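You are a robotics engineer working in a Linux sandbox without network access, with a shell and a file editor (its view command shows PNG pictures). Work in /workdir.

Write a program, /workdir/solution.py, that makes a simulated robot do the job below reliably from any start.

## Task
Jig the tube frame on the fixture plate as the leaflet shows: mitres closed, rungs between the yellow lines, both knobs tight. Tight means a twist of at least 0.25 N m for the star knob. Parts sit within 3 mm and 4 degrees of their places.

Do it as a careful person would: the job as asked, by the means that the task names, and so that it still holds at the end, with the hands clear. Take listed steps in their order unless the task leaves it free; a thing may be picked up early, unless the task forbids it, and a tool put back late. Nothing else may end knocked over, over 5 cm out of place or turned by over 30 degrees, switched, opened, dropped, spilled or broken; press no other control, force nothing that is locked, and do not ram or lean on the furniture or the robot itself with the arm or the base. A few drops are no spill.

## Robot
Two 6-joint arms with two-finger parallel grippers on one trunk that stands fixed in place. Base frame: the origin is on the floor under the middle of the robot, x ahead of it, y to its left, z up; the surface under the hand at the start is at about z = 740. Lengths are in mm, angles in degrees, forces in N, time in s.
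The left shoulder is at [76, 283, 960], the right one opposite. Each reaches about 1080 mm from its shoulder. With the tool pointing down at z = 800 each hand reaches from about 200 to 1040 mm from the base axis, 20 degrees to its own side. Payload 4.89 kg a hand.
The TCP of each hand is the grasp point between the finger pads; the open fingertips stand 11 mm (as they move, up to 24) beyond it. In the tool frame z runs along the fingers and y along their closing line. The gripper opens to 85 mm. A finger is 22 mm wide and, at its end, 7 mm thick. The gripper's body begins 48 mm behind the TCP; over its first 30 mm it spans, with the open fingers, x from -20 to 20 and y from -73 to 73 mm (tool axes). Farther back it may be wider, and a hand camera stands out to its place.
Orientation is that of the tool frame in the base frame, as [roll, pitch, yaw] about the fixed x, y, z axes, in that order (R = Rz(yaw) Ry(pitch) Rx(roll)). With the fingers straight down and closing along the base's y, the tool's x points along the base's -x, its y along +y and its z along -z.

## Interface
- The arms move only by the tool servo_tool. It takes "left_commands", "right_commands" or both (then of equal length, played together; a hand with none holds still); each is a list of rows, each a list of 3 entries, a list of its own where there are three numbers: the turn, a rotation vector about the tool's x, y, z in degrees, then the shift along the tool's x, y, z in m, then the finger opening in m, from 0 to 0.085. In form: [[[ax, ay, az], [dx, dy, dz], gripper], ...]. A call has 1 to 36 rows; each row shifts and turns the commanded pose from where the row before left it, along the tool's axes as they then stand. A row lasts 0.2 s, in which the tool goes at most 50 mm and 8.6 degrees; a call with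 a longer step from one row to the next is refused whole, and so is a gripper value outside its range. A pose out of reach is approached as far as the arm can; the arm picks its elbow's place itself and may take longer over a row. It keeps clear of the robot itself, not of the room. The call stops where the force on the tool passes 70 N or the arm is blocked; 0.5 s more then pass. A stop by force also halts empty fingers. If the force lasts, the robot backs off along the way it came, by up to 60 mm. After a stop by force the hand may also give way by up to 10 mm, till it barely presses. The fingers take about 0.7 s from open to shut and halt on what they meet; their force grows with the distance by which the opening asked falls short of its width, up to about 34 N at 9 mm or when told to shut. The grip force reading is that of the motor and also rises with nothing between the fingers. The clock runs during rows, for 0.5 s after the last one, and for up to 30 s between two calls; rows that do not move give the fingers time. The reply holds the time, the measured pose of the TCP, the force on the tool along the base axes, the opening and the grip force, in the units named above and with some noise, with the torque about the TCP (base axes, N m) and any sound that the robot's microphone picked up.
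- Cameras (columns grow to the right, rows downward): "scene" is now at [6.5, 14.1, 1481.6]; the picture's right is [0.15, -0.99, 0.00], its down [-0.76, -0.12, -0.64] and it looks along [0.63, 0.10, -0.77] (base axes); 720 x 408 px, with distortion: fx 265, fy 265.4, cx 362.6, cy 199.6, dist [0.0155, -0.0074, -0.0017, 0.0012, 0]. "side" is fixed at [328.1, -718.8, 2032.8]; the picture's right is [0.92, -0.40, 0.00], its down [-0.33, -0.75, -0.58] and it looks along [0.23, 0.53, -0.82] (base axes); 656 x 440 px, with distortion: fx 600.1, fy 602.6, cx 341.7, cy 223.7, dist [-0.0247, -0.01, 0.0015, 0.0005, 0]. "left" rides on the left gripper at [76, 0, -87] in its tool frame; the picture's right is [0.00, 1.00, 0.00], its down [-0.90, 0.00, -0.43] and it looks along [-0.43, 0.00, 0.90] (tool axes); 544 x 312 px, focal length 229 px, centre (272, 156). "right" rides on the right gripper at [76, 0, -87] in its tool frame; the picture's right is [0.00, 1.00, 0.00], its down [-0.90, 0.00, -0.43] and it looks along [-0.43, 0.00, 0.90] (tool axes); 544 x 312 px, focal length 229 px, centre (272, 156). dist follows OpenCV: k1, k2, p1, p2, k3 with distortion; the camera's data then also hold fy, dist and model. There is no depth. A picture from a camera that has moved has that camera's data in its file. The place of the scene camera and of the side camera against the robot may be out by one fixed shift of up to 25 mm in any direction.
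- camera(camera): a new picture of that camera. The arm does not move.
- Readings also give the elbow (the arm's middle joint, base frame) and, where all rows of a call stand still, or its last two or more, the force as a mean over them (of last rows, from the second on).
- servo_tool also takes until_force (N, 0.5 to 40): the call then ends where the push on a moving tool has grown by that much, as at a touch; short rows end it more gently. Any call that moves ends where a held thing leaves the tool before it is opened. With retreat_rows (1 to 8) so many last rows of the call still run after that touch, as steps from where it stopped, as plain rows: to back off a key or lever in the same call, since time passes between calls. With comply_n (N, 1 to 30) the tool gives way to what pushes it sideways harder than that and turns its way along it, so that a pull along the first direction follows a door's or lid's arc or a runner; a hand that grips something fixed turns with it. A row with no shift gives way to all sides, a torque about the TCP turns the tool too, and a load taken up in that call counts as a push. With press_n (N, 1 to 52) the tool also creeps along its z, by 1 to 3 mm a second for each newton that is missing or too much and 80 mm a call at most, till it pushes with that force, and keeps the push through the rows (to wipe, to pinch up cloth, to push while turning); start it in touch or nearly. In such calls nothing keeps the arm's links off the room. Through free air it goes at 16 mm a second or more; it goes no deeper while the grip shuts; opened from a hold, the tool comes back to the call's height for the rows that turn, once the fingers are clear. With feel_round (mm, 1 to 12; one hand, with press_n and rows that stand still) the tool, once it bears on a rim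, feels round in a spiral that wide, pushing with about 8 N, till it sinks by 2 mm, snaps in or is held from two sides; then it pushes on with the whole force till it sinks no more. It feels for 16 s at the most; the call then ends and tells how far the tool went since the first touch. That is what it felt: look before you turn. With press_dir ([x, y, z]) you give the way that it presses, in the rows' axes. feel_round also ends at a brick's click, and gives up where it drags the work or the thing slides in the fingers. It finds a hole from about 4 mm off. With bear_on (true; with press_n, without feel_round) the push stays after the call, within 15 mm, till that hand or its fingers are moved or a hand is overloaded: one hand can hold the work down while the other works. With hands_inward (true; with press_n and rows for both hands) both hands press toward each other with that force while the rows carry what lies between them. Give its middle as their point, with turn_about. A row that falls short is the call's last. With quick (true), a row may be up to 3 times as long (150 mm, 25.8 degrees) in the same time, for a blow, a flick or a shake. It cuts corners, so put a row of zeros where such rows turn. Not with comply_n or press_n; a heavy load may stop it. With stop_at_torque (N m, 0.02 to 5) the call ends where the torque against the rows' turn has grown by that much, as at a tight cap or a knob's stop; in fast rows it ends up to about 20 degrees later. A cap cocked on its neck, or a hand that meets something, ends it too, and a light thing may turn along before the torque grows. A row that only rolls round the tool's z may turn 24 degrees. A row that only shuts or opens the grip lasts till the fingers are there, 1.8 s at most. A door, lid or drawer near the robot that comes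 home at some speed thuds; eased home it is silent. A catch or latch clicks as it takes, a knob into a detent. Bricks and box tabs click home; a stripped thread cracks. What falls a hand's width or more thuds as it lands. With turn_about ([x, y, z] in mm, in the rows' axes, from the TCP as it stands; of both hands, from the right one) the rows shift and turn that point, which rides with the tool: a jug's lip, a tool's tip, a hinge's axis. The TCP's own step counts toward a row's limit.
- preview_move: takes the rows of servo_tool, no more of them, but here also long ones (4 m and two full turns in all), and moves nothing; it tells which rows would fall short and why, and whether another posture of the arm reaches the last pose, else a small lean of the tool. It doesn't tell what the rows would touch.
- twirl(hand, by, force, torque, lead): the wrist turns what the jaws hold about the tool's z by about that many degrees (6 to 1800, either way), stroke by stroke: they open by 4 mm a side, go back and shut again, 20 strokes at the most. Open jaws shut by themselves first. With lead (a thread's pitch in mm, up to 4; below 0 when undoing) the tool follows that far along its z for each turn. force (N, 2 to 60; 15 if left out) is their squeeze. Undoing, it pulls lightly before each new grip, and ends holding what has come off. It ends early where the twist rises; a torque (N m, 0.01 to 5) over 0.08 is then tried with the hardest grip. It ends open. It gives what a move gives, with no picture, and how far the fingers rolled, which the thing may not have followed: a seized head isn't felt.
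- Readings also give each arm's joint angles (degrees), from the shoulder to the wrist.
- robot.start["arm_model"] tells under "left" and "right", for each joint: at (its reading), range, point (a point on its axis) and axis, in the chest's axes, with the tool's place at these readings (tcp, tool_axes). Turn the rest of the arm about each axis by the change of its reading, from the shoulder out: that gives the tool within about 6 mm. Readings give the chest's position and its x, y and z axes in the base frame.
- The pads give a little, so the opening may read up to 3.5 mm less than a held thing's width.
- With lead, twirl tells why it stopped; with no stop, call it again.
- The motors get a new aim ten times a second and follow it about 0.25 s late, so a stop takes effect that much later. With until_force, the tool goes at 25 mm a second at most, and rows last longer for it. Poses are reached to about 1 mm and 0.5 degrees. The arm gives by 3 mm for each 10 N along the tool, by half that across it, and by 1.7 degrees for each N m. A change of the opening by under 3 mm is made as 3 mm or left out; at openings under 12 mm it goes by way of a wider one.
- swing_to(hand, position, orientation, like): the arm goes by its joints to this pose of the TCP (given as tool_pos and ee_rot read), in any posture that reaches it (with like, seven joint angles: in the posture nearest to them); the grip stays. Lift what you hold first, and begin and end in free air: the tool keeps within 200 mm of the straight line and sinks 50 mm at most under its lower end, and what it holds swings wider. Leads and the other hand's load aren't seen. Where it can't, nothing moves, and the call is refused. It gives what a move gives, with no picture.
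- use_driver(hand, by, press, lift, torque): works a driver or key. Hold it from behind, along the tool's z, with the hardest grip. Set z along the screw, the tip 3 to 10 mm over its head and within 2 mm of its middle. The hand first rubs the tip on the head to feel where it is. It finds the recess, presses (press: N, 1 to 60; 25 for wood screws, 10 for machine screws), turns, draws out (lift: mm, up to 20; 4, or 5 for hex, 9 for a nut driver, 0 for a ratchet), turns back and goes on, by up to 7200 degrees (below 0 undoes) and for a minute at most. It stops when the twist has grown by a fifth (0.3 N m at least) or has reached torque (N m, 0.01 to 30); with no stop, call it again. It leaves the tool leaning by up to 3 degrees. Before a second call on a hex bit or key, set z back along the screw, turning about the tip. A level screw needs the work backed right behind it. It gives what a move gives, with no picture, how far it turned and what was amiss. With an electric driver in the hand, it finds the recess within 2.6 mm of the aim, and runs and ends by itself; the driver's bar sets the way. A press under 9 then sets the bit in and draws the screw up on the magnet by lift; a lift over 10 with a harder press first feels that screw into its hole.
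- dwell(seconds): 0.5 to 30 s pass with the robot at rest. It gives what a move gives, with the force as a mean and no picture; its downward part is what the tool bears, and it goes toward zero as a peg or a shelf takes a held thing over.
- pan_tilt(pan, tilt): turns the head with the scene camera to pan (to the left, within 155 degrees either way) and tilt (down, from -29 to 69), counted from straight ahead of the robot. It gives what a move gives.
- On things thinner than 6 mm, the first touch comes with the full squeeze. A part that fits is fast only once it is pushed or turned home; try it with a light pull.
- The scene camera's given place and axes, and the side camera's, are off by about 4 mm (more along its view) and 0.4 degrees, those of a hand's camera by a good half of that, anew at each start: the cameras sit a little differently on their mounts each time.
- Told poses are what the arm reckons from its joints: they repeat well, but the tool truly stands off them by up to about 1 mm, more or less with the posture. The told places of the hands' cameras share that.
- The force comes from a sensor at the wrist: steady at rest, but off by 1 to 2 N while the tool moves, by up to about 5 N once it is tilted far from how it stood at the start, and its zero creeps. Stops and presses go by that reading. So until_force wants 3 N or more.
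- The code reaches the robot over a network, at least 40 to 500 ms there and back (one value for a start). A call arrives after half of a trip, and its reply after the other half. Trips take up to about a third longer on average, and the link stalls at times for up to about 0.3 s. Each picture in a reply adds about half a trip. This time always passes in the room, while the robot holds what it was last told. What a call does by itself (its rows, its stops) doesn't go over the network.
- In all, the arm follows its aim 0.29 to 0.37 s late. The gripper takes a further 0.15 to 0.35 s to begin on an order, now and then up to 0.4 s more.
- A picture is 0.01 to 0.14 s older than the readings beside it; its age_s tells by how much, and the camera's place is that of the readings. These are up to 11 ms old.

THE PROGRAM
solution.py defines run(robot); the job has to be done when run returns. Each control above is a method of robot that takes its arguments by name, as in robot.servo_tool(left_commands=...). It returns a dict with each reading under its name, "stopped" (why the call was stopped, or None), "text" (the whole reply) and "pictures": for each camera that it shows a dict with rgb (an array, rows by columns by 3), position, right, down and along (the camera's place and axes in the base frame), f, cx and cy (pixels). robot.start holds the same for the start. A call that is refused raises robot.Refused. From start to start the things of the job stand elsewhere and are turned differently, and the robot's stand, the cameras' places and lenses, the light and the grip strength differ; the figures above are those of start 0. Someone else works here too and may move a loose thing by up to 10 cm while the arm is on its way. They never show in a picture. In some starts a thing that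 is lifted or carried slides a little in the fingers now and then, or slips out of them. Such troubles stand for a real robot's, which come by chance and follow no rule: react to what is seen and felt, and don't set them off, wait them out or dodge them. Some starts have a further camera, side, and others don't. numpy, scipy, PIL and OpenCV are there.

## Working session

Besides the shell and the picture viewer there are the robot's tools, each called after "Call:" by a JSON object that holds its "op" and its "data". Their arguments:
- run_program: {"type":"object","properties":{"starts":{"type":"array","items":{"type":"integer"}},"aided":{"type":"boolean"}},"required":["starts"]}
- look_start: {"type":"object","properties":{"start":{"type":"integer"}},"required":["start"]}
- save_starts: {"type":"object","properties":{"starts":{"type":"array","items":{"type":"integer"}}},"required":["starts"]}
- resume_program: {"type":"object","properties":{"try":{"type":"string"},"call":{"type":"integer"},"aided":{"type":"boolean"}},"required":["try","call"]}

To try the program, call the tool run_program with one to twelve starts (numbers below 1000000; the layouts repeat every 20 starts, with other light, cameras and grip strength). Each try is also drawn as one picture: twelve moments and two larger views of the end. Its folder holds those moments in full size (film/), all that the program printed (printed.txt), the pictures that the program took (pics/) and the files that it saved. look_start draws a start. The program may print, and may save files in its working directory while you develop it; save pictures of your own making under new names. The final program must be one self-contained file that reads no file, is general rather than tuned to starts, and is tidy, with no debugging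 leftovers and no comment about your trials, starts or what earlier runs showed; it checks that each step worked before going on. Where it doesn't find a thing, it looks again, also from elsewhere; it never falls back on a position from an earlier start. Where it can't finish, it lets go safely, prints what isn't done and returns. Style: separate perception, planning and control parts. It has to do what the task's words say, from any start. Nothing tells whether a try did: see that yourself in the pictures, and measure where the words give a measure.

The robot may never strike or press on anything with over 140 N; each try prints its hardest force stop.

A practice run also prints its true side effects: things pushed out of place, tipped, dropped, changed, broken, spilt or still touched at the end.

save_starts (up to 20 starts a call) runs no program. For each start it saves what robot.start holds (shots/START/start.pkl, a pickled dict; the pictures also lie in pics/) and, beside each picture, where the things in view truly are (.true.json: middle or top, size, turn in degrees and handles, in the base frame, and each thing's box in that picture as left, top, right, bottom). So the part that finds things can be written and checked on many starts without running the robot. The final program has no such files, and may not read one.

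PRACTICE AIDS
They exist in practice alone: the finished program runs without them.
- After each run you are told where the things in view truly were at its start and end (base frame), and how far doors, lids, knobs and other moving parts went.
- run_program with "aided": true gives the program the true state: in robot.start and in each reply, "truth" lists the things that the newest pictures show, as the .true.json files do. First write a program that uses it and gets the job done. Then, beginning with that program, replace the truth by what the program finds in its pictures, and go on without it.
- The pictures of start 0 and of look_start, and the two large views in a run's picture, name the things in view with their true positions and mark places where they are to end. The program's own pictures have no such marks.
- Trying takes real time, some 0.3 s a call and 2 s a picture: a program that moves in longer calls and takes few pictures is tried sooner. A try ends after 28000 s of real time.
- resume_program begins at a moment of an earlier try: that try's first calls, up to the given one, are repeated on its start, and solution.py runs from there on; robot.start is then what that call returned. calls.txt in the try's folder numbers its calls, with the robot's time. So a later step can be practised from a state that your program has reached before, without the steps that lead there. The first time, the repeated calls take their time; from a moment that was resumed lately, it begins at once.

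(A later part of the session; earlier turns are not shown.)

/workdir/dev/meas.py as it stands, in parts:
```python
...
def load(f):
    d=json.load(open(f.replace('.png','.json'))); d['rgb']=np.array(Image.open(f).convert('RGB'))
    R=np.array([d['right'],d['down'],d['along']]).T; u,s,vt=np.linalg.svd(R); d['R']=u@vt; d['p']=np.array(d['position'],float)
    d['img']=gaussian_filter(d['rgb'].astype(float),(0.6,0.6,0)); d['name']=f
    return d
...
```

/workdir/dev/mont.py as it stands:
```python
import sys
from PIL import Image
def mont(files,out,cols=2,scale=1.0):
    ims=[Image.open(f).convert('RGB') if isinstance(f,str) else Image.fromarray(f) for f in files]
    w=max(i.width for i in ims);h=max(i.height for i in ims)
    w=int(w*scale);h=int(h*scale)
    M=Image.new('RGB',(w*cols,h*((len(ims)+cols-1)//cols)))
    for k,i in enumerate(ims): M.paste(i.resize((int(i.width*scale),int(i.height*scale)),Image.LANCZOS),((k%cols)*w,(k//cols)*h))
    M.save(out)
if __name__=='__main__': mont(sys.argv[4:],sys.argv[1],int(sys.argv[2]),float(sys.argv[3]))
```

View /workdir/pics/b.png

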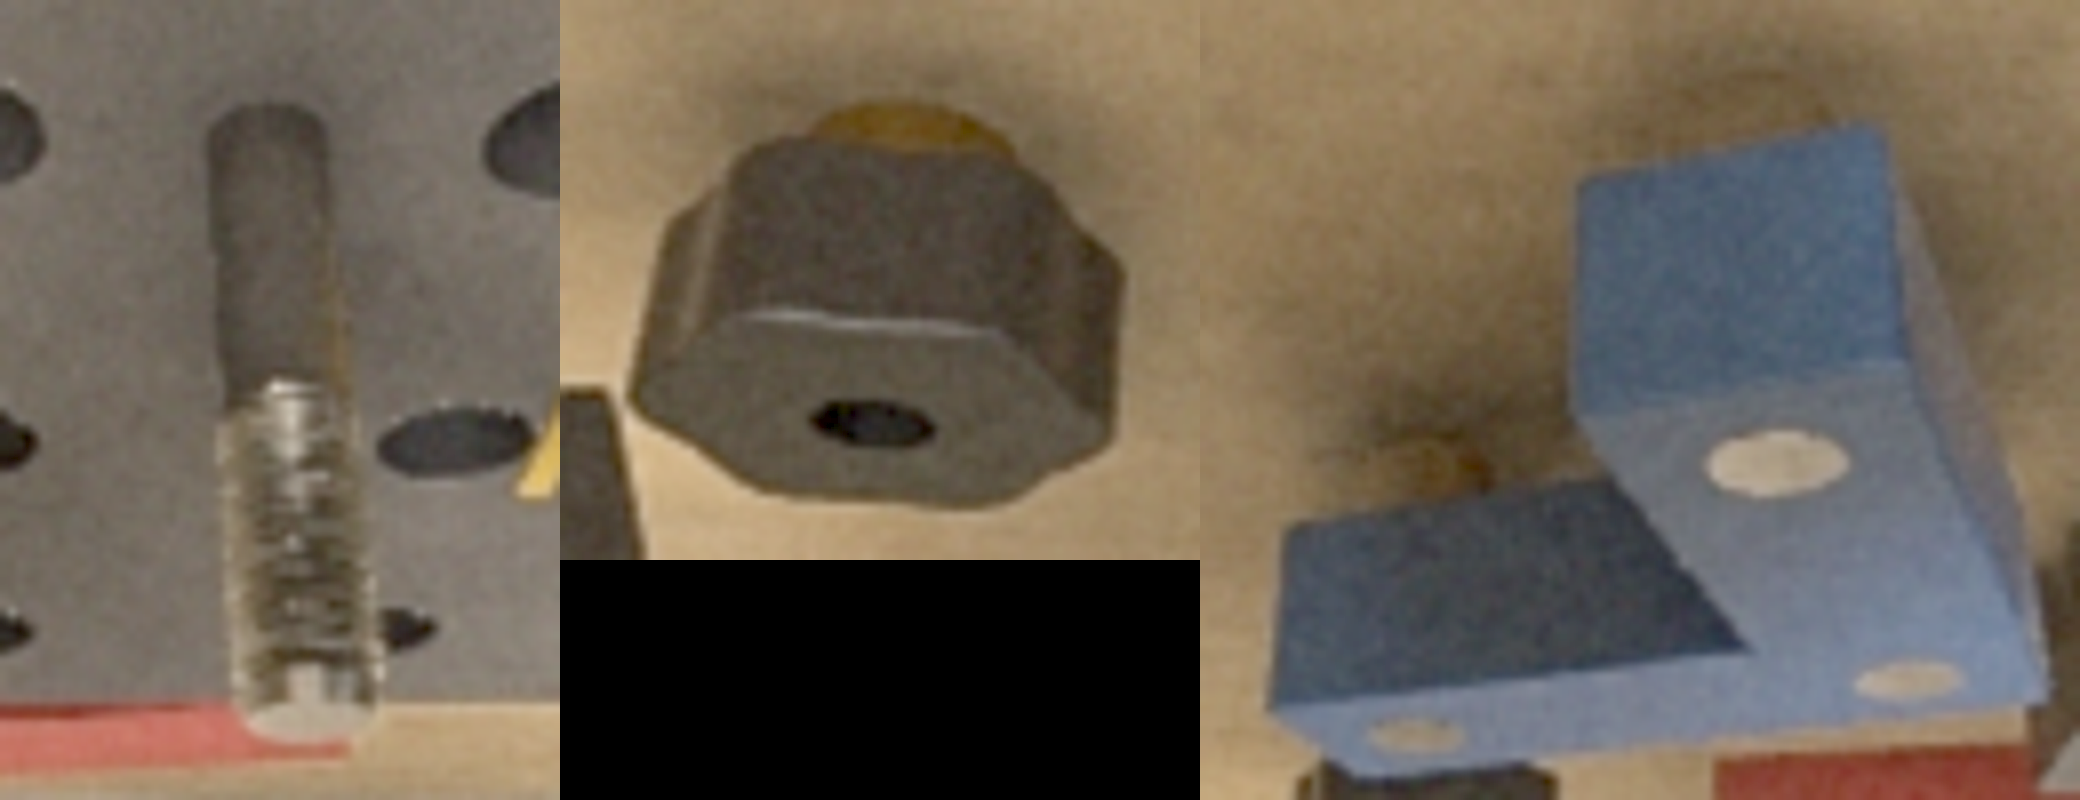

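```bash
cd /workdir; cat > dev/kin.py <<'E'
import numpy as np, cv2, pickle, time
from scipy.spatial.transform import Rotation as Rot
UP = np.array([0.0, 0.0, 1.0])
def unit(v): return v/np.linalg.norm(v)
def turn(axis,deg): return cv2.Rodrigues(np.asarray(axis,float)*np.radians(deg))[0]
def down(yaw=0.0, pitch=0.0, roll=0.0):
    return turn(UP,yaw)@turn([0,1,0],-pitch)@turn([1,0,0],roll)@np.diag([-1.,1,-1])
class Kin:
    def __init__(s,start,hand):
        m=start['arm_model'][hand]; P=np.array(m['point']); A=np.array(m['axis'])
        s.base=P[0]+start['chest position']; n=unit(A[1])
        flat=lambda v:np.linalg.norm(v-(v@n)*n)
        s.upper=flat(P[3]-P[1]); s.fore=flat(P[4]-P[3]); s.side=(P[5]-P[0])@n
        s.link=np.linalg.norm(P[6]-P[5]); s.tool=np.linalg.norm(np.array(m['tcp'])-P[6])
        s.sign=1 if A[0][2]>0 else -1
    def solve(s,p,z):
        w=p-s.tool*z-s.base; r=np.hypot(w[0],w[1])
        az=np.arctan2(w[1],w[0])-np.arcsin(np.clip(s.side/r,-1,1))
        n=np.array([-np.sin(az),np.cos(az),0]); a=unit(np.cross(z,n))
        v=w-s.link*a-s.side*n
        return np.linalg.norm(v),a
    def roll(s,p,R):
        a=s.solve(p,R[:,2])[1]
        return np.degrees(np.arctan2(a@R[:,1],-a@R[:,0]))
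    def frame(s,p,z,roll):
        a=s.solve(p,z)[1]; x=turn(z,roll)@-a
        return np.stack([x,np.cross(z,x),z],1)
class Arm:
    def __init__(s,robot,name):
        s.r=robot; s.n=name; s.read(robot.start); s.g=0.085; s.k=Kin(robot.start,name); s.cp=s.p.copy(); s.cR=s.R.copy()
    def read(s,rep):
        s.rep=rep
        s.p=np.array(rep[s.n+'_tool_pos'],float); s.R=Rot.from_euler('xyz',rep[s.n+'_ee_rot'],degrees=True).as_matrix()
    def rows(s,p,R,step=40):
        r0,r1=s.k.roll(s.cp,s.cR),s.k.roll(p,R)
        n=int(max(1,np.ceil(np.linalg.norm(p-s.cp)/step)))
        while True:
            out=[];pc,Rc=s.cp,s.cR
            for i in range(1,n+1):
                t=i/n; q=s.cp+t*(p-s.cp); Q=s.k.frame(q,unit(s.cR[:,2]*(1-t)+t*R[:,2]),r0+t*(r1-r0))
                out.append([Rot.from_matrix(Rc.T@Q).as_rotvec(degrees=True).tolist(),(Rc.T@(q-pc)/1000).tolist(),s.g]); pc,Rc=q,Q
            w=max(np.linalg.norm(o[0]) for o in out)
            if w<8.3: return out
            n=int(np.ceil(n*w/8.2))
    def say(s,tag=''):
        rep=s.rep
        print(tag,s.n,'cmd',s.cp.round(1),'err',(s.p-s.cp).round(2),Rot.from_matrix(s.R@s.cR.T).as_rotvec(degrees=True).round(2),'F',rep[s.n+'_force'],'T',rep[s.n+'_wrist_torque'],'w',rep[s.n+'_width'],rep[s.n+'_finger_force'],'t',rep['clock'],rep['stopped'] or '')
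    def go(s,p,R=None,step=40,g=None,**kw):
        p=np.array(p,float); R=s.cR if R is None else R
        if g is not None: s.g=g/1000
        rows=s.rows(p,R,step)
        for i in range(0,len(rows),36):
            rep=s.r.servo_tool(**{s.n+'_commands':rows[i:i+36]},**kw); s.read(rep)
            if rep['stopped']: break
        s.cp,s.cR=p,R; s.say('go')
        return rep
    def grip(s,g):
        s.g=g/1000; s.read(s.r.servo_tool(**{s.n+'_commands':[[[0,0,0],[0,0,0],s.g]]})); s.say('grip')
    def wait(s,t=0.5):
        s.read(s.r.dwell(seconds=t)); s.say('dwell')
    def camat(s,c,R):
        return s.go(np.array(c)-R@np.array([76,0,-87.]),R)
    def pic(s):
        return s.r.camera(camera=s.n)
E
cat dev/kin.py > solution.py; cat >> solution.py <<'E'
def run(robot):
    L=Arm(robot,'left'); R=Arm(robot,'right')
    for a in (L,R): print(vars(a.k), a.k.roll(a.p,a.R), a.rep[a.n+'_joint angles'])
    L.go([450,300,1000],down()); L.wait()
    for p,y in (([600,-200,950],0),([700,-100,900],120),([500,-300,900],-120),([480,-199,900],0)):
        R.go(p,down(y)); print(R.k.roll(R.p,R.R),R.k.solve(R.p,R.R[:,2])[0],R.rep['right_joint angles']); R.wait(); R.wait()
    for d in ([.3,0,0],)*3+([-.3,0,0],)*3+([0,.3,0],)*3+([0,-.3,0],)*3+([0,0,.3],)*2+([0,0,-.3],)*2:
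        R.go(R.cp+d)
    for d in (.2,.2,.2,-.2,-.2,-.2): R.go(R.cp,turn(UP,d)@R.cR)
    c=np.array([464.73,-167.62,0]); yaw=-18.07; e=turn(UP,yaw)[:,0]
    R.go(c+e*28+[0,0,830],down(yaw),g=45); R.wait(); R.pic()
    R.go(c+e*28+[0,0,775]); R.grip(0); print(R.rep['text']); R.wait(); R.pic()
    R.go(c+e*28+[0,0,800]); R.wait(1); print(R.rep['text']); R.pic()
    R.go([480,-60,960],down(0)); R.wait(); R.pic()
    # side looks with the left camera
    L.camat([480,190,945],down(-90,64.6)); L.pic()
    L.camat([480,120,935],down(-90,64.6)); L.pic()
    R.go([480,-60,960],down(90)); R.wait(); L.pic()
    L.camat([480,190,1000],down(-90,64.6)); L.pic()
    L.go([450,300,1000],down())
    R.go(c+e*28+[0,0,800],down(yaw))
    rep=R.go(c+e*28+[0,0,765],until_force=5); print(rep['text']); R.wait()
    R.go(R.cp+[0,0,0.001]); 
    R.grip(45); R.go(R.cp+[0,0,100])
E
```

```text
(no output)
```

Call:
{"op": "run_program", "data": {"starts": [18], "aided": true}}

```text
start 18: the program ran to its end; ended at 91 s after 65 calls; force stops 0; side effects: none; picture: runs/005_start18/film.png
truly, at the start (base frame, mm): corner stop middle [480.0, -199.0, 756.0], turned 72.0 degrees; corner stop middle [552.0, -498.0, 756.0], turned -156.0 degrees; corner stop middle [715.0, -259.0, 756.0], turned 19.0 degrees; corner stop middle [677.0, -461.0, 756.0], turned 50.0 degrees; long mitred tube middle [688.0, 247.0, 752.0], turned 4.0 degrees; short mitred tube middle [640.0, 377.0, 752.0], turned 0.0 degrees; square-cut rung middle [812.0, 376.0, 752.0], turned 1.0 degrees; red clamp bar middle [853.0, 86.0, 746.0], turned -91.0 degrees; long mitred tube middle [691.0, 311.0, 752.0], turned 3.0 degrees; short mitred tube middle [635.0, 470.0, 752.0], turned 15.0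 degrees; square-cut rung middle [826.0, 446.0, 752.0], turned -10.0 degrees; red clamp bar middle [855.0, -151.0, 746.0], turned 100.0 degrees; star knob middle [835.0, -281.0, 753.0], turned -84.0 degrees; star knob middle [840.0, -365.0, 753.0], turned -160.0 degrees; tube frame leaflet middle [1007.0, -66.0, 873.0], turned -92.0 degrees
truly, at the end (base frame, mm): corner stop middle [480.0, -199.0, 756.0], turned 72.0 degrees; corner stop middle [552.0, -498.0, 756.0], turned -156.0 degrees; corner stop middle [715.0, -259.0, 756.0], turned 19.0 degrees; corner stop middle [677.0, -461.0, 756.0], turned 50.0 degrees; long mitred tube middle [688.0, 247.0, 752.0], turned 4.0 degrees; short mitred tube middle [640.0, 377.0, 752.0], turned 0.0 degrees; square-cut rung middle [812.0, 376.0, 752.0], turned 1.0 degrees; red clamp bar middle [853.0, 86.0, 746.0], turned -91.0 degrees; long mitred tube middle [691.0, 311.0, 752.0], turned 3.0 degrees; short mitred tube middle [635.0, 470.0, 752.0], turned 15.0 degrees; square-cut rung middle [826.0, 446.0, 752.0], turned -10.0 degrees; red clamp bar middle [855.0, -151.0, 746.0], turned 100.0 degrees; star knob middle [835.0, -281.0, 753.0], turned -84.0 degrees; star knob middle [840.0, -365.0, 753.0], turned -160.0 degrees
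0.11] w 85.3 0.1 t 69.4 
go right cmd [480. -60. 960.] err [0.4 0.4 1.4] [ 0.   0.2 -0.1] F [0.6, 0.4, -2.3] T [-0.02, 0.12, 0.0] w 24.1 40.0 t 72.6 
dwell right cmd [480. -60. 960.] err [0.4 0.6 0.7] [ 0.   0.2 -0.2] F [0.5, 0.6, -2.4] T [-0.05, 0.11, 0.0] w 24.1 40.2 t 73.8 
go left cmd [ 480.    78.8 1031.3] err [-0.4   0.19  0.96] [ 0.   -0.13  0.27] F [-1.3, -1.9, -0.6] T [0.08, -0.06, 0.12] w 85.3 0.0 t 75.4 
go left cmd [ 450.  300. 1000.] err [-0.2 -0.3  0.4] [-0.  -0.1 -0.3] F [0.3, 0.0, 0.2] T [0.02, 0.04, -0.01] w 85.3 0.0 t 80.0 
go right cmd [ 491.3 -176.3  800. ] err [-0.15  0.11  1.1 ] [-0.03 -0.1   0.07] F [0.5, 0.3, -2.2] T [-0.01, 0.03, 0.02] w 24.1 39.8 t 83.6 
go right cmd [ 491.3 -176.3  765. ] err [-0.25  0.41 10.4 ] [-0.03 -0.1   0.17] F [0.0, 0.0, -1.5] T [0.03, -0.03, 0.0] w 24.1 40.5 t 85.8 stopped in row 1 (right hand): the force on the tool changed by as much as was asked; the commanded pose now lies on the row's line, as far along as the tool got
clock: 85.8
left_tool_pos: [449.9, 300.1, 1000.8]
left_ee_rot: [-180.0, 0.0, -179.8]
left_force: [0.2, -0.5, -0.1]
left_wrist_torque: [0.07, 0.02, -0.01]
left_width: 85.3
left_finger_force: 0.0
left_joint angles: [-2.1, -11.3, 0.0, 121.3, 110.1, 90.0, -1.9]
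left_elbow: [-23.0, 410.1, 1377.0]
right_tool_pos: [491.1, -175.9, 775.4]
right_ee_rot: [180.0, 0.1, 162.1]
right_force: [0.0, 0.0, -1.5]
right_wrist_torque: [0.03, -0.03, 0.0]
right_width: 24.1
right_finger_force: 40.5
right_joint angles: [13.9, 23.4, 0.0, 124.6, 148.1, 90.1, 31.8]
right_elbow: [222.1, -373.0, 1350.0]
right joints allow a turn about the tool's z of: [140.0, -200.0]
chest position: [0.1, 0.1, 960.0]
chest axes: [[1.0, 0.0, -0.0001], [0.0, 1.0, 0.0], [0.0001, 0.0, 1.0]]
head pan, tilt: [-5.0, 48.7]
stopped in row 1 (right hand): the force on the tool changed by as much as was asked; the commanded pose now lies on the row's line, as far along as the tool got
dwell right cmd [ 491.3 -176.3  765. ] err [-0.25  0.31 10.4 ] [-0.13 -0.06  0.17] F [0.1, 0.4, -1.5] T [-0.02, -0.02, 0.01] w 24.1 39.9 t 86.9 
go right cmd [ 491.3 -176.3  765. ] err [-0.25  0.41 10.4 ] [-0.03 -0.1   0.17] F [-0.1, 0.7, -0.8] T [-0.08, -0.04, 0.01] w 24.1 40.2 t 87.9 
grip right cmd [ 491.3 -176.3  765. ] err [-0.15  0.41 10.4 ] [-0.03 -0.1   0.17] F [0.0, 0.3, 0.6] T [-0.03, 0.01, 0.01] w 45.4 0.0 t 89.3 
go right cmd [ 491.3 -176.3  865. ] err [-0.25  0.41 10.1 ] [-0.06 -0.19  0.17] F [0.1, 0.3, -0.1] T [-0.03, 0.02, -0.02] w 45.4 0.0 t 90.7
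```

```bash
cd /workdir; grep -vE '^(left_|right_|chest|head|clock)' runs/005_start18/printed.txt | cut -c1-190 | sed -e 's/ T \[[^]]*\]//' | head -70;  P=runs/005_start18/pics; F=($(ls $P/*.png | grep -v 000_)); python3 dev/mont.py pics/b.png 2 1.5 ${F[@]}
```

```text
{'base': array([ 60. , 420.1, 960. ]), 'upper': np.float64(425.0069963092931), 'fore': np.float64(391.97748086874543), 'side': np.float64(-134.00078966024122), 'link': np.float64(141.4445474
{'base': array([  60. , -419.9,  960. ]), 'upper': np.float64(424.97278703559715), 'fore': np.float64(391.9988392672825), 'side': np.float64(134.0659078238256), 'link': np.float64(141.413224
go left cmd [ 450.  300. 1000.] err [-0.5  0.5  0.1] [-0.  -0.3  0. ] F [0.1, -0.2, -0.2] w 85.3 0.1 t 1.6 
dwell left cmd [ 450.  300. 1000.] err [-0.3  0.2  0.2] [ 0.1 -0.2  0. ] F [0.5, 0.0, -0.2] w 85.3 0.1 t 2.7 
go right cmd [ 600. -200.  950.] err [0.3 0.  0.3] [-0. -0.  0.] F [0.8, 0.3, 0.3] w 85.3 0.0 t 4.3 
8.85927561522812 446.3643043636932 [8.9, 16.1, 0.0, 100.6, 116.7, 90.0, 8.9]
dwell right cmd [ 600. -200.  950.] err [ 0.5 -0.1  0.4] [-0.   0.1  0. ] F [0.7, 0.6, 0.7] w 85.3 0.1 t 5.5 
dwell right cmd [ 600. -200.  950.] err [ 0.5 -0.1  0.4] [-0.   0.1  0. ] F [0.7, 0.6, 0.4] w 85.3 0.0 t 6.6 
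go right cmd [ 700. -100.  900.] err [ 0.3 -0.1  0.2] [-0.1   0.17  0.1 ] F [-0.2, 0.7, 0.2] w 85.3 0.1 t 10.4 
-104.34610438046735 568.1908292155662 [15.8, 35.6, 0.0, 79.0, 114.4, 90.0, -104.3]
dwell right cmd [ 700. -100.  900.] err [ 0.2 -0.1  0.4] [-0.05  0.09  0.  ] F [-0.1, 0.8, 0.5] w 85.3 0.0 t 11.6 
dwell right cmd [ 700. -100.  900.] err [ 0.2 -0.1  0.3] [-0.05  0.09  0.  ] F [-0.6, 0.4, 0.4] w 85.3 0.1 t 12.7 
go right cmd [ 500. -300.  900.] err [-0.3  0.3  0.5] [ 0.26 -0.15 -0.2 ] F [0.0, 0.5, 0.5] w 85.3 0.1 t 19.7 
118.29923477018492 304.97683411995047 [-2.0, 3.5, 0.0, 124.6, 128.3, 89.7, 118.2]
dwell right cmd [ 500. -300.  900.] err [-0.2  0.5  0.5] [ 0.26 -0.15 -0.1 ] F [0.1, 0.6, 0.3] w 85.3 0.0 t 20.9 
dwell right cmd [ 500. -300.  900.] err [-0.3  0.5  0.6] [ 0.26 -0.15 -0.1 ] F [0.2, 0.6, 0.0] w 85.3 0.0 t 22.0 
go right cmd [ 480. -199.  900.] err [-0.2  0.1  0.6] [ 0.1 -0.1  0.1] F [0.2, -0.2, -0.5] w 85.3 0.1 t 25.8 
11.224786735377501 323.95103778343906 [11.3, 6.1, 0.0, 121.7, 127.9, 89.9, 11.2]
dwell right cmd [ 480. -199.  900.] err [-0.1  0.   0.5] [ 0.1 -0.1  0. ] F [0.2, -0.1, -0.4] w 85.3 0.1 t 26.9 
dwell right cmd [ 480. -199.  900.] err [-0.1  0.   0.5] [ 0.1 -0.1  0. ] F [0.2, 0.0, -0.2] w 85.3 0.1 t 28.1 
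go right cmd [ 480.3 -199.   900. ] err [-0.4  0.   0.5] [ 0.1 -0.1  0. ] F [0.4, -0.2, -0.5] w 85.3 0.0 t 29.1 
go right cmd [ 480.6 -199.   900. ] err [0.2 0.  0.6] [ 0.1 -0.1  0. ] F [0.1, 0.4, -0.3] w 85.3 0.1 t 30.1 
go right cmd [ 480.9 -199.   900. ] err [-0.3  0.1  0.6] [ 0.1 -0.1  0. ] F [0.6, 0.2, -0.1] w 85.3 0.0 t 31.1 
go right cmd [ 480.6 -199.   900. ] err [0.  0.1 0.6] [ 0.1 -0.1  0. ] F [0.4, 0.1, -0.4] w 85.3 0.0 t 32.1 
go right cmd [ 480.3 -199.   900. ] err [0.3 0.1 0.6] [ 0.1 -0.1  0. ] F [0.4, 0.2, -0.4] w 85.3 0.1 t 33.1 
go right cmd [ 480. -199.  900.] err [-0.3 -0.1  0.8] [ 0.1 -0.1  0. ] F [0.3, 0.3, 0.0] w 85.3 0.0 t 34.1 
go right cmd [ 480.  -198.7  900. ] err [-0.3 -0.4  0.8] [ 0.1 -0.1  0. ] F [0.6, 0.4, 0.0] w 85.3 0.1 t 35.1 
go right cmd [ 480.  -198.4  900. ] err [-0.4  0.6  0.6] [ 0.1 -0.1  0. ] F [0.5, 0.3, -0.4] w 85.3 0.1 t 36.1 
go right cmd [ 480.  -198.1  900. ] err [-0.4  0.3  0.6] [ 0.1 -0.1  0. ] F [0.5, 0.4, -0.2] w 85.3 0.1 t 37.1 
go right cmd [ 480.  -198.4  900. ] err [-0.4  0.6  0.6] [ 0.1 -0.1  0. ] F [0.6, 0.4, -0.3] w 85.3 0.2 t 38.1 
go right cmd [ 480.  -198.7  900. ] err [-0.4  0.9  0.6] [ 0.1 -0.1  0. ] F [0.4, 0.4, -0.3] w 85.3 0.1 t 39.1 
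go right cmd [ 480. -199.  900.] err [-0.1  0.   0.5] [ 0.1 -0.1  0. ] F [0.6, 0.9, -0.4] w 85.3 0.1 t 40.1 
go right cmd [ 480.  -199.   900.3] err [-0.1  0.   0.2] [ 0.1 -0.1  0. ] F [0.5, 0.9, -0.6] w 85.3 0.1 t 41.1 
go right cmd [ 480.  -199.   900.6] err [ 0.  -0.1  0.9] [ 0.1 -0.1  0. ] F [0.2, 0.6, -0.9] w 85.3 0.0 t 42.1 
go right cmd [ 480.  -199.   900.3] err [ 0.  -0.1  1.3] [ 0.1 -0.1  0. ] F [0.0, 0.5, -0.7] w 85.3 0.1 t 43.1 
go right cmd [ 480. -199.  900.] err [-0.3  0.2  0.5] [ 0.1 -0.1  0. ] F [-0.1, 0.7, 0.1] w 85.3 0.1 t 44.1 
go right cmd [ 480. -199.  900.] err [-0.3  0.2  0.5] [ 0.1 -0.1 -0.2] F [0.1, 0.5, -0.1] w 85.3 0.0 t 45.1 
go right cmd [ 480. -199.  900.] err [0.3 0.1 0.8] [ 0.1 -0.1  0.2] F [0.5, 0.7, 0.4] w 85.3 0.2 t 46.1 
go right cmd [ 480. -199.  900.] err [0.1 0.2 0.9] [ 0.1 -0.1 -0.1] F [0.5, 0.6, 0.4] w 85.3 0.1 t 47.1 
go right cmd [ 480. -199.  900.] err [0.1 0.2 0.9] [ 0.1 -0.1  0.1] F [0.3, 1.0, 0.3] w 85.3 0.0 t 48.2 
go right cmd [ 480. -199.  900.] err [0.1 0.2 0.9] [ 0.1 -0.1 -0.2] F [0.2, 0.7, 0.2] w 85.3 0.0 t 49.2 
go right cmd [ 480. -199.  900.] err [0.1 0.2 0.9] [ 0.1 -0.1  0. ] F [0.1, 0.5, -0.1] w 85.3 0.0 t 50.2 
go right cmd [ 491.3 -176.3  830. ] err [-0.05  0.41  1.1 ] [-0.19  0.38 -0.03] F [0.2, 1.1, -0.5] w 45.4 0.1 t 51.6 
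dwell right cmd [ 491.3 -176.3  830. ] err [-0.05  0.31  1.3 ] [-0.13  0.25 -0.03] F [0.1, 1.0, -0.3] w 45.4 0.1 t 52.7 
go right cmd [ 491.3 -176.3  775. ] err [0.15 0.21 0.5 ] [-0.1   0.35 -0.03] F [0.2, 0.7, 0.2] w 45.4 0.1 t 54.1 
grip right cmd [ 491.3 -176.3  775. ] err [0.05 0.21 0.5 ] [-0.13  0.25 -0.03] F [0.5, 0.5, 0.9] w 24.1 39.4 t 56.2 
right joints allow a turn about the tool's z of: [140.0, -200.0]
dwell right cmd [ 491.3 -176.3  775. ] err [0.05 0.11 0.5 ] [-0.13  0.25 -0.03] F [0.3, 0.7, 0.6] w 24.1 40.5 t 57.3 
go right cmd [ 491.3 -176.3  800. ] err [0.15 0.11 0.4 ] [-0.06  0.13 -0.03] F [0.5, 0.8, -2.4] w 24.1 39.4 t 58.5 
dwell right cmd [ 491.3 -176.3  800. ] err [0.15 0.11 0.8 ] [ 0.03  0.1  -0.03] F [0.4, 0.9, -2.3] w 24.1 40.2 t 60.2 
go right cmd [480. -60. 960.] err [-0.3  0.5  1.1] [-0.1 -0.2 -0.1] F [-0.1, 0.3, -2.2] w 24.1 39.7 t 62.2 
dwell right cmd [480. -60. 960.] err [-0.2  0.2  0.8] [-0.  -0.2 -0.2] F [0.3, 0.0, -2.0] w 24.1 39.5 t 63.4 
go left cmd [480.   78.8 976.3] err [-0.4  -0.61  0.66] [-0.   -0.3   0.03] F [-1.1, -1.0, -0.5] w 85.3 0.0 t 68.0 
go left cmd [480.    8.8 966.3] err [ 0.2  -0.31  0.86] [ 0.1  -0.17 -0.04] F [-1.2, -1.1, -0.6] w 85.3 0.1 t 69.4 
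go right cmd [480. -60. 960.] err [0.4 0.4 1.4] [ 0.   0.2 -0.1] F [0.6, 0.4, -2.3] w 24.1 40.0 t 72.6 
dwell right cmd [480. -60. 960.] err [0.4 0.6 0.7] [ 0.   0.2 -0.2] F [0.5, 0.6, -2.4] w 24.1 40.2 t 73.8 
go left cmd [ 480.    78.8 1031.3] err [-0.4   0.19  0.96] [ 0.   -0.13  0.27] F [-1.3, -1.9, -0.6] w 85.3 0.0 t 75.4 
go left cmd [ 450.  300. 1000.] err [-0.2 -0.3  0.4] [-0.  -0.1 -0.3] F [0.3, 0.0, 0.2] w 85.3 0.0 t 80.0 
go right cmd [ 491.3 -176.3  800. ] err [-0.15  0.11  1.1 ] [-0.03 -0.1   0.07] F [0.5, 0.3, -2.2] w 24.1 39.8 t 83.6 
go right cmd [ 491.3 -176.3  765. ] err [-0.25  0.41 10.4 ] [-0.03 -0.1   0.17] F [0.0, 0.0, -1.5] w 24.1 40.5 t 85.8 stopped in row 1 (right hand): the force on the too
right joints allow a turn about the tool's z of: [140.0, -200.0]
stopped in row 1 (right hand): the force on the tool changed by as much as was asked; the commanded pose now lies on the row's line, as far along as the tool got
dwell right cmd [ 491.3 -176.3  765. ] err [-0.25  0.31 10.4 ] [-0.13 -0.06  0.17] F [0.1, 0.4, -1.5] w 24.1 39.9 t 86.9 
go right cmd [ 491.3 -176.3  765. ] err [-0.25  0.41 10.4 ] [-0.03 -0.1   0.17] F [-0.1, 0.7, -0.8] w 24.1 40.2 t 87.9 
grip right cmd [ 491.3 -176.3  765. ] err [-0.15  0.41 10.4 ] [-0.03 -0.1   0.17] F [0.0, 0.3, 0.6] w 45.4 0.0 t 89.3 
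go right cmd [ 491.3 -176.3  865. ] err [-0.25  0.41 10.1 ] [-0.06 -0.19  0.17] F [0.1, 0.3, -0.1] w 45.4 0.0 t 90.7 
```

View /workdir/pics/b.png

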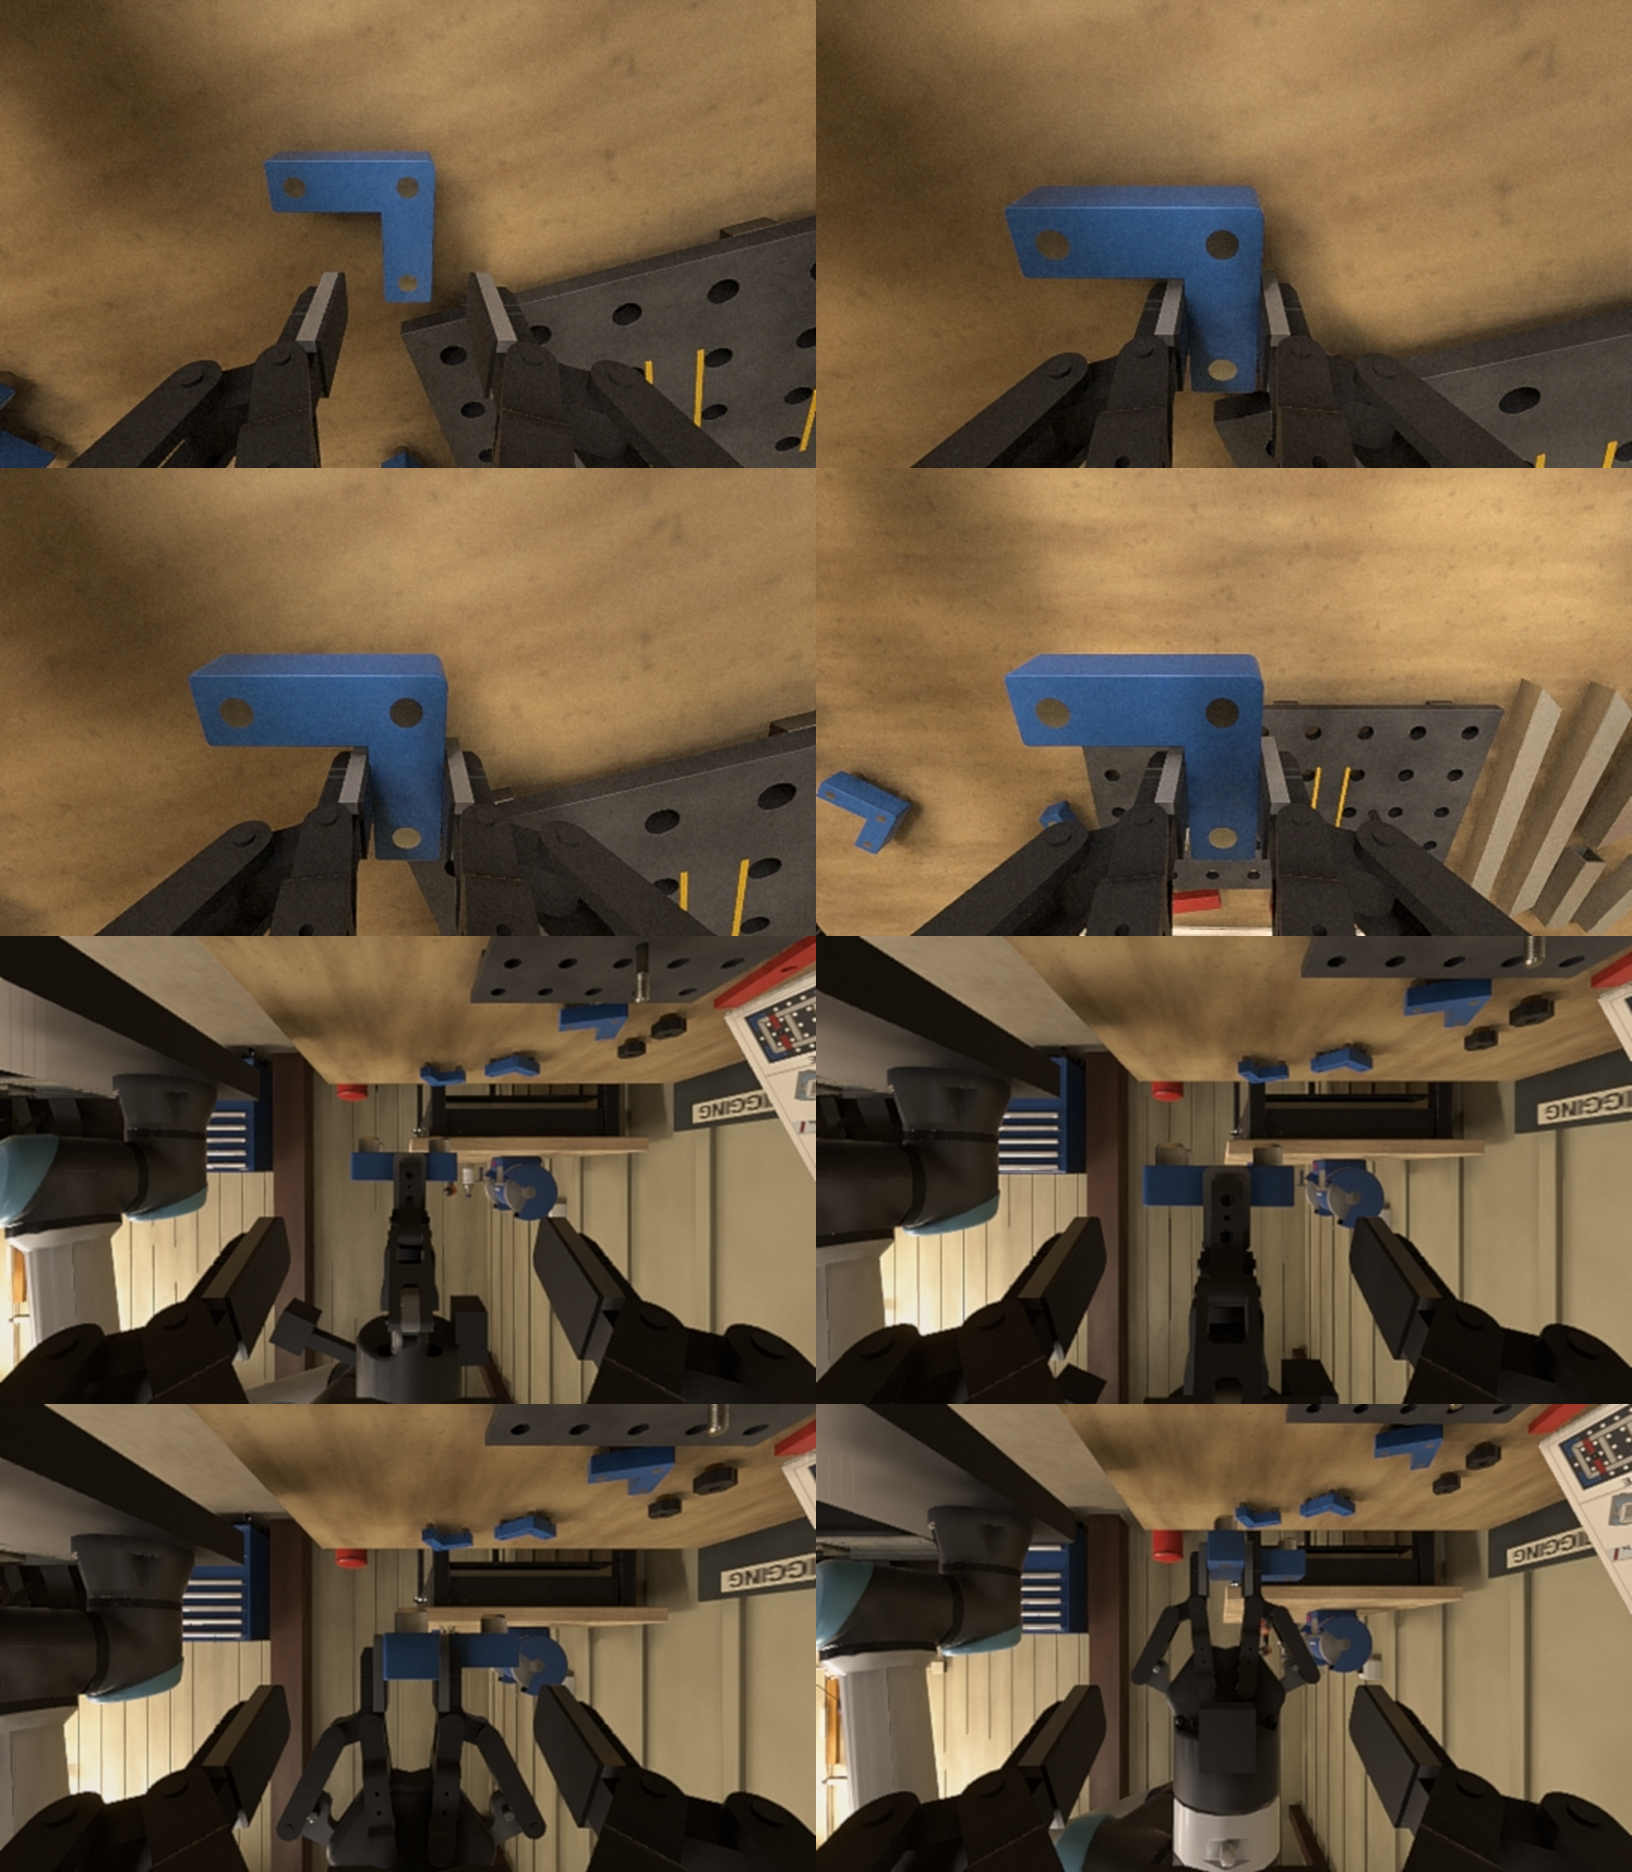

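```bash
cd /workdir; cat > dev/col.py <<'E'
import sys; sys.path.insert(0,'dev')
import numpy as np, cv2, pickle
from mont import mont
ims=[]
for s in (1,2,5,6,7,10,13,15,17,19):
    st=pickle.load(open(f'shots/{s}/start.pkl','rb')); rgb=st['pictures']['left']['rgb']
    l=np.log(cv2.GaussianBlur(rgb.astype(np.float32),(0,0),1.0)+6)
    u=l[...,0]-l[...,2]; v=l[...,1]-(l[...,0]+l[...,2])/2
    w=(u>.45)&(u<1.3)&(v>-.05)&(v<.3)&(rgb[...,0]>70)
    print(s,np.median(u[w]).round(2),np.median(v[w]).round(2),np.median(rgb[w],0))
    g=cv2.applyColorMap(np.clip((u/np.median(u[w]))/1.3*255,0,255).astype(np.uint8),cv2.COLORMAP_TURBO)[...,::-1]
    ims+=[rgb,np.ascontiguousarray(g)]
mont(ims,'pics/a.png',4,0.85)
E
python3 dev/col.py
```

```text
1 0.6 0.08 [137. 108.  72.]
2 0.62 0.09 [168. 132.  86.]
5 0.47 0.06 [127. 105.  76.]
6 0.61 0.05 [150. 114.  79.]
7 0.61 0.08 [116.  91.  60.]
10 0.58 0.08 [133. 105.  71.]
13 0.56 0.07 [119.  96.  65.]
15 0.52 0.07 [162. 132.  93.]
17 0.54 0.07 [110.  89.  61.]
19 0.6 0.08 [134. 106.  71.]
```

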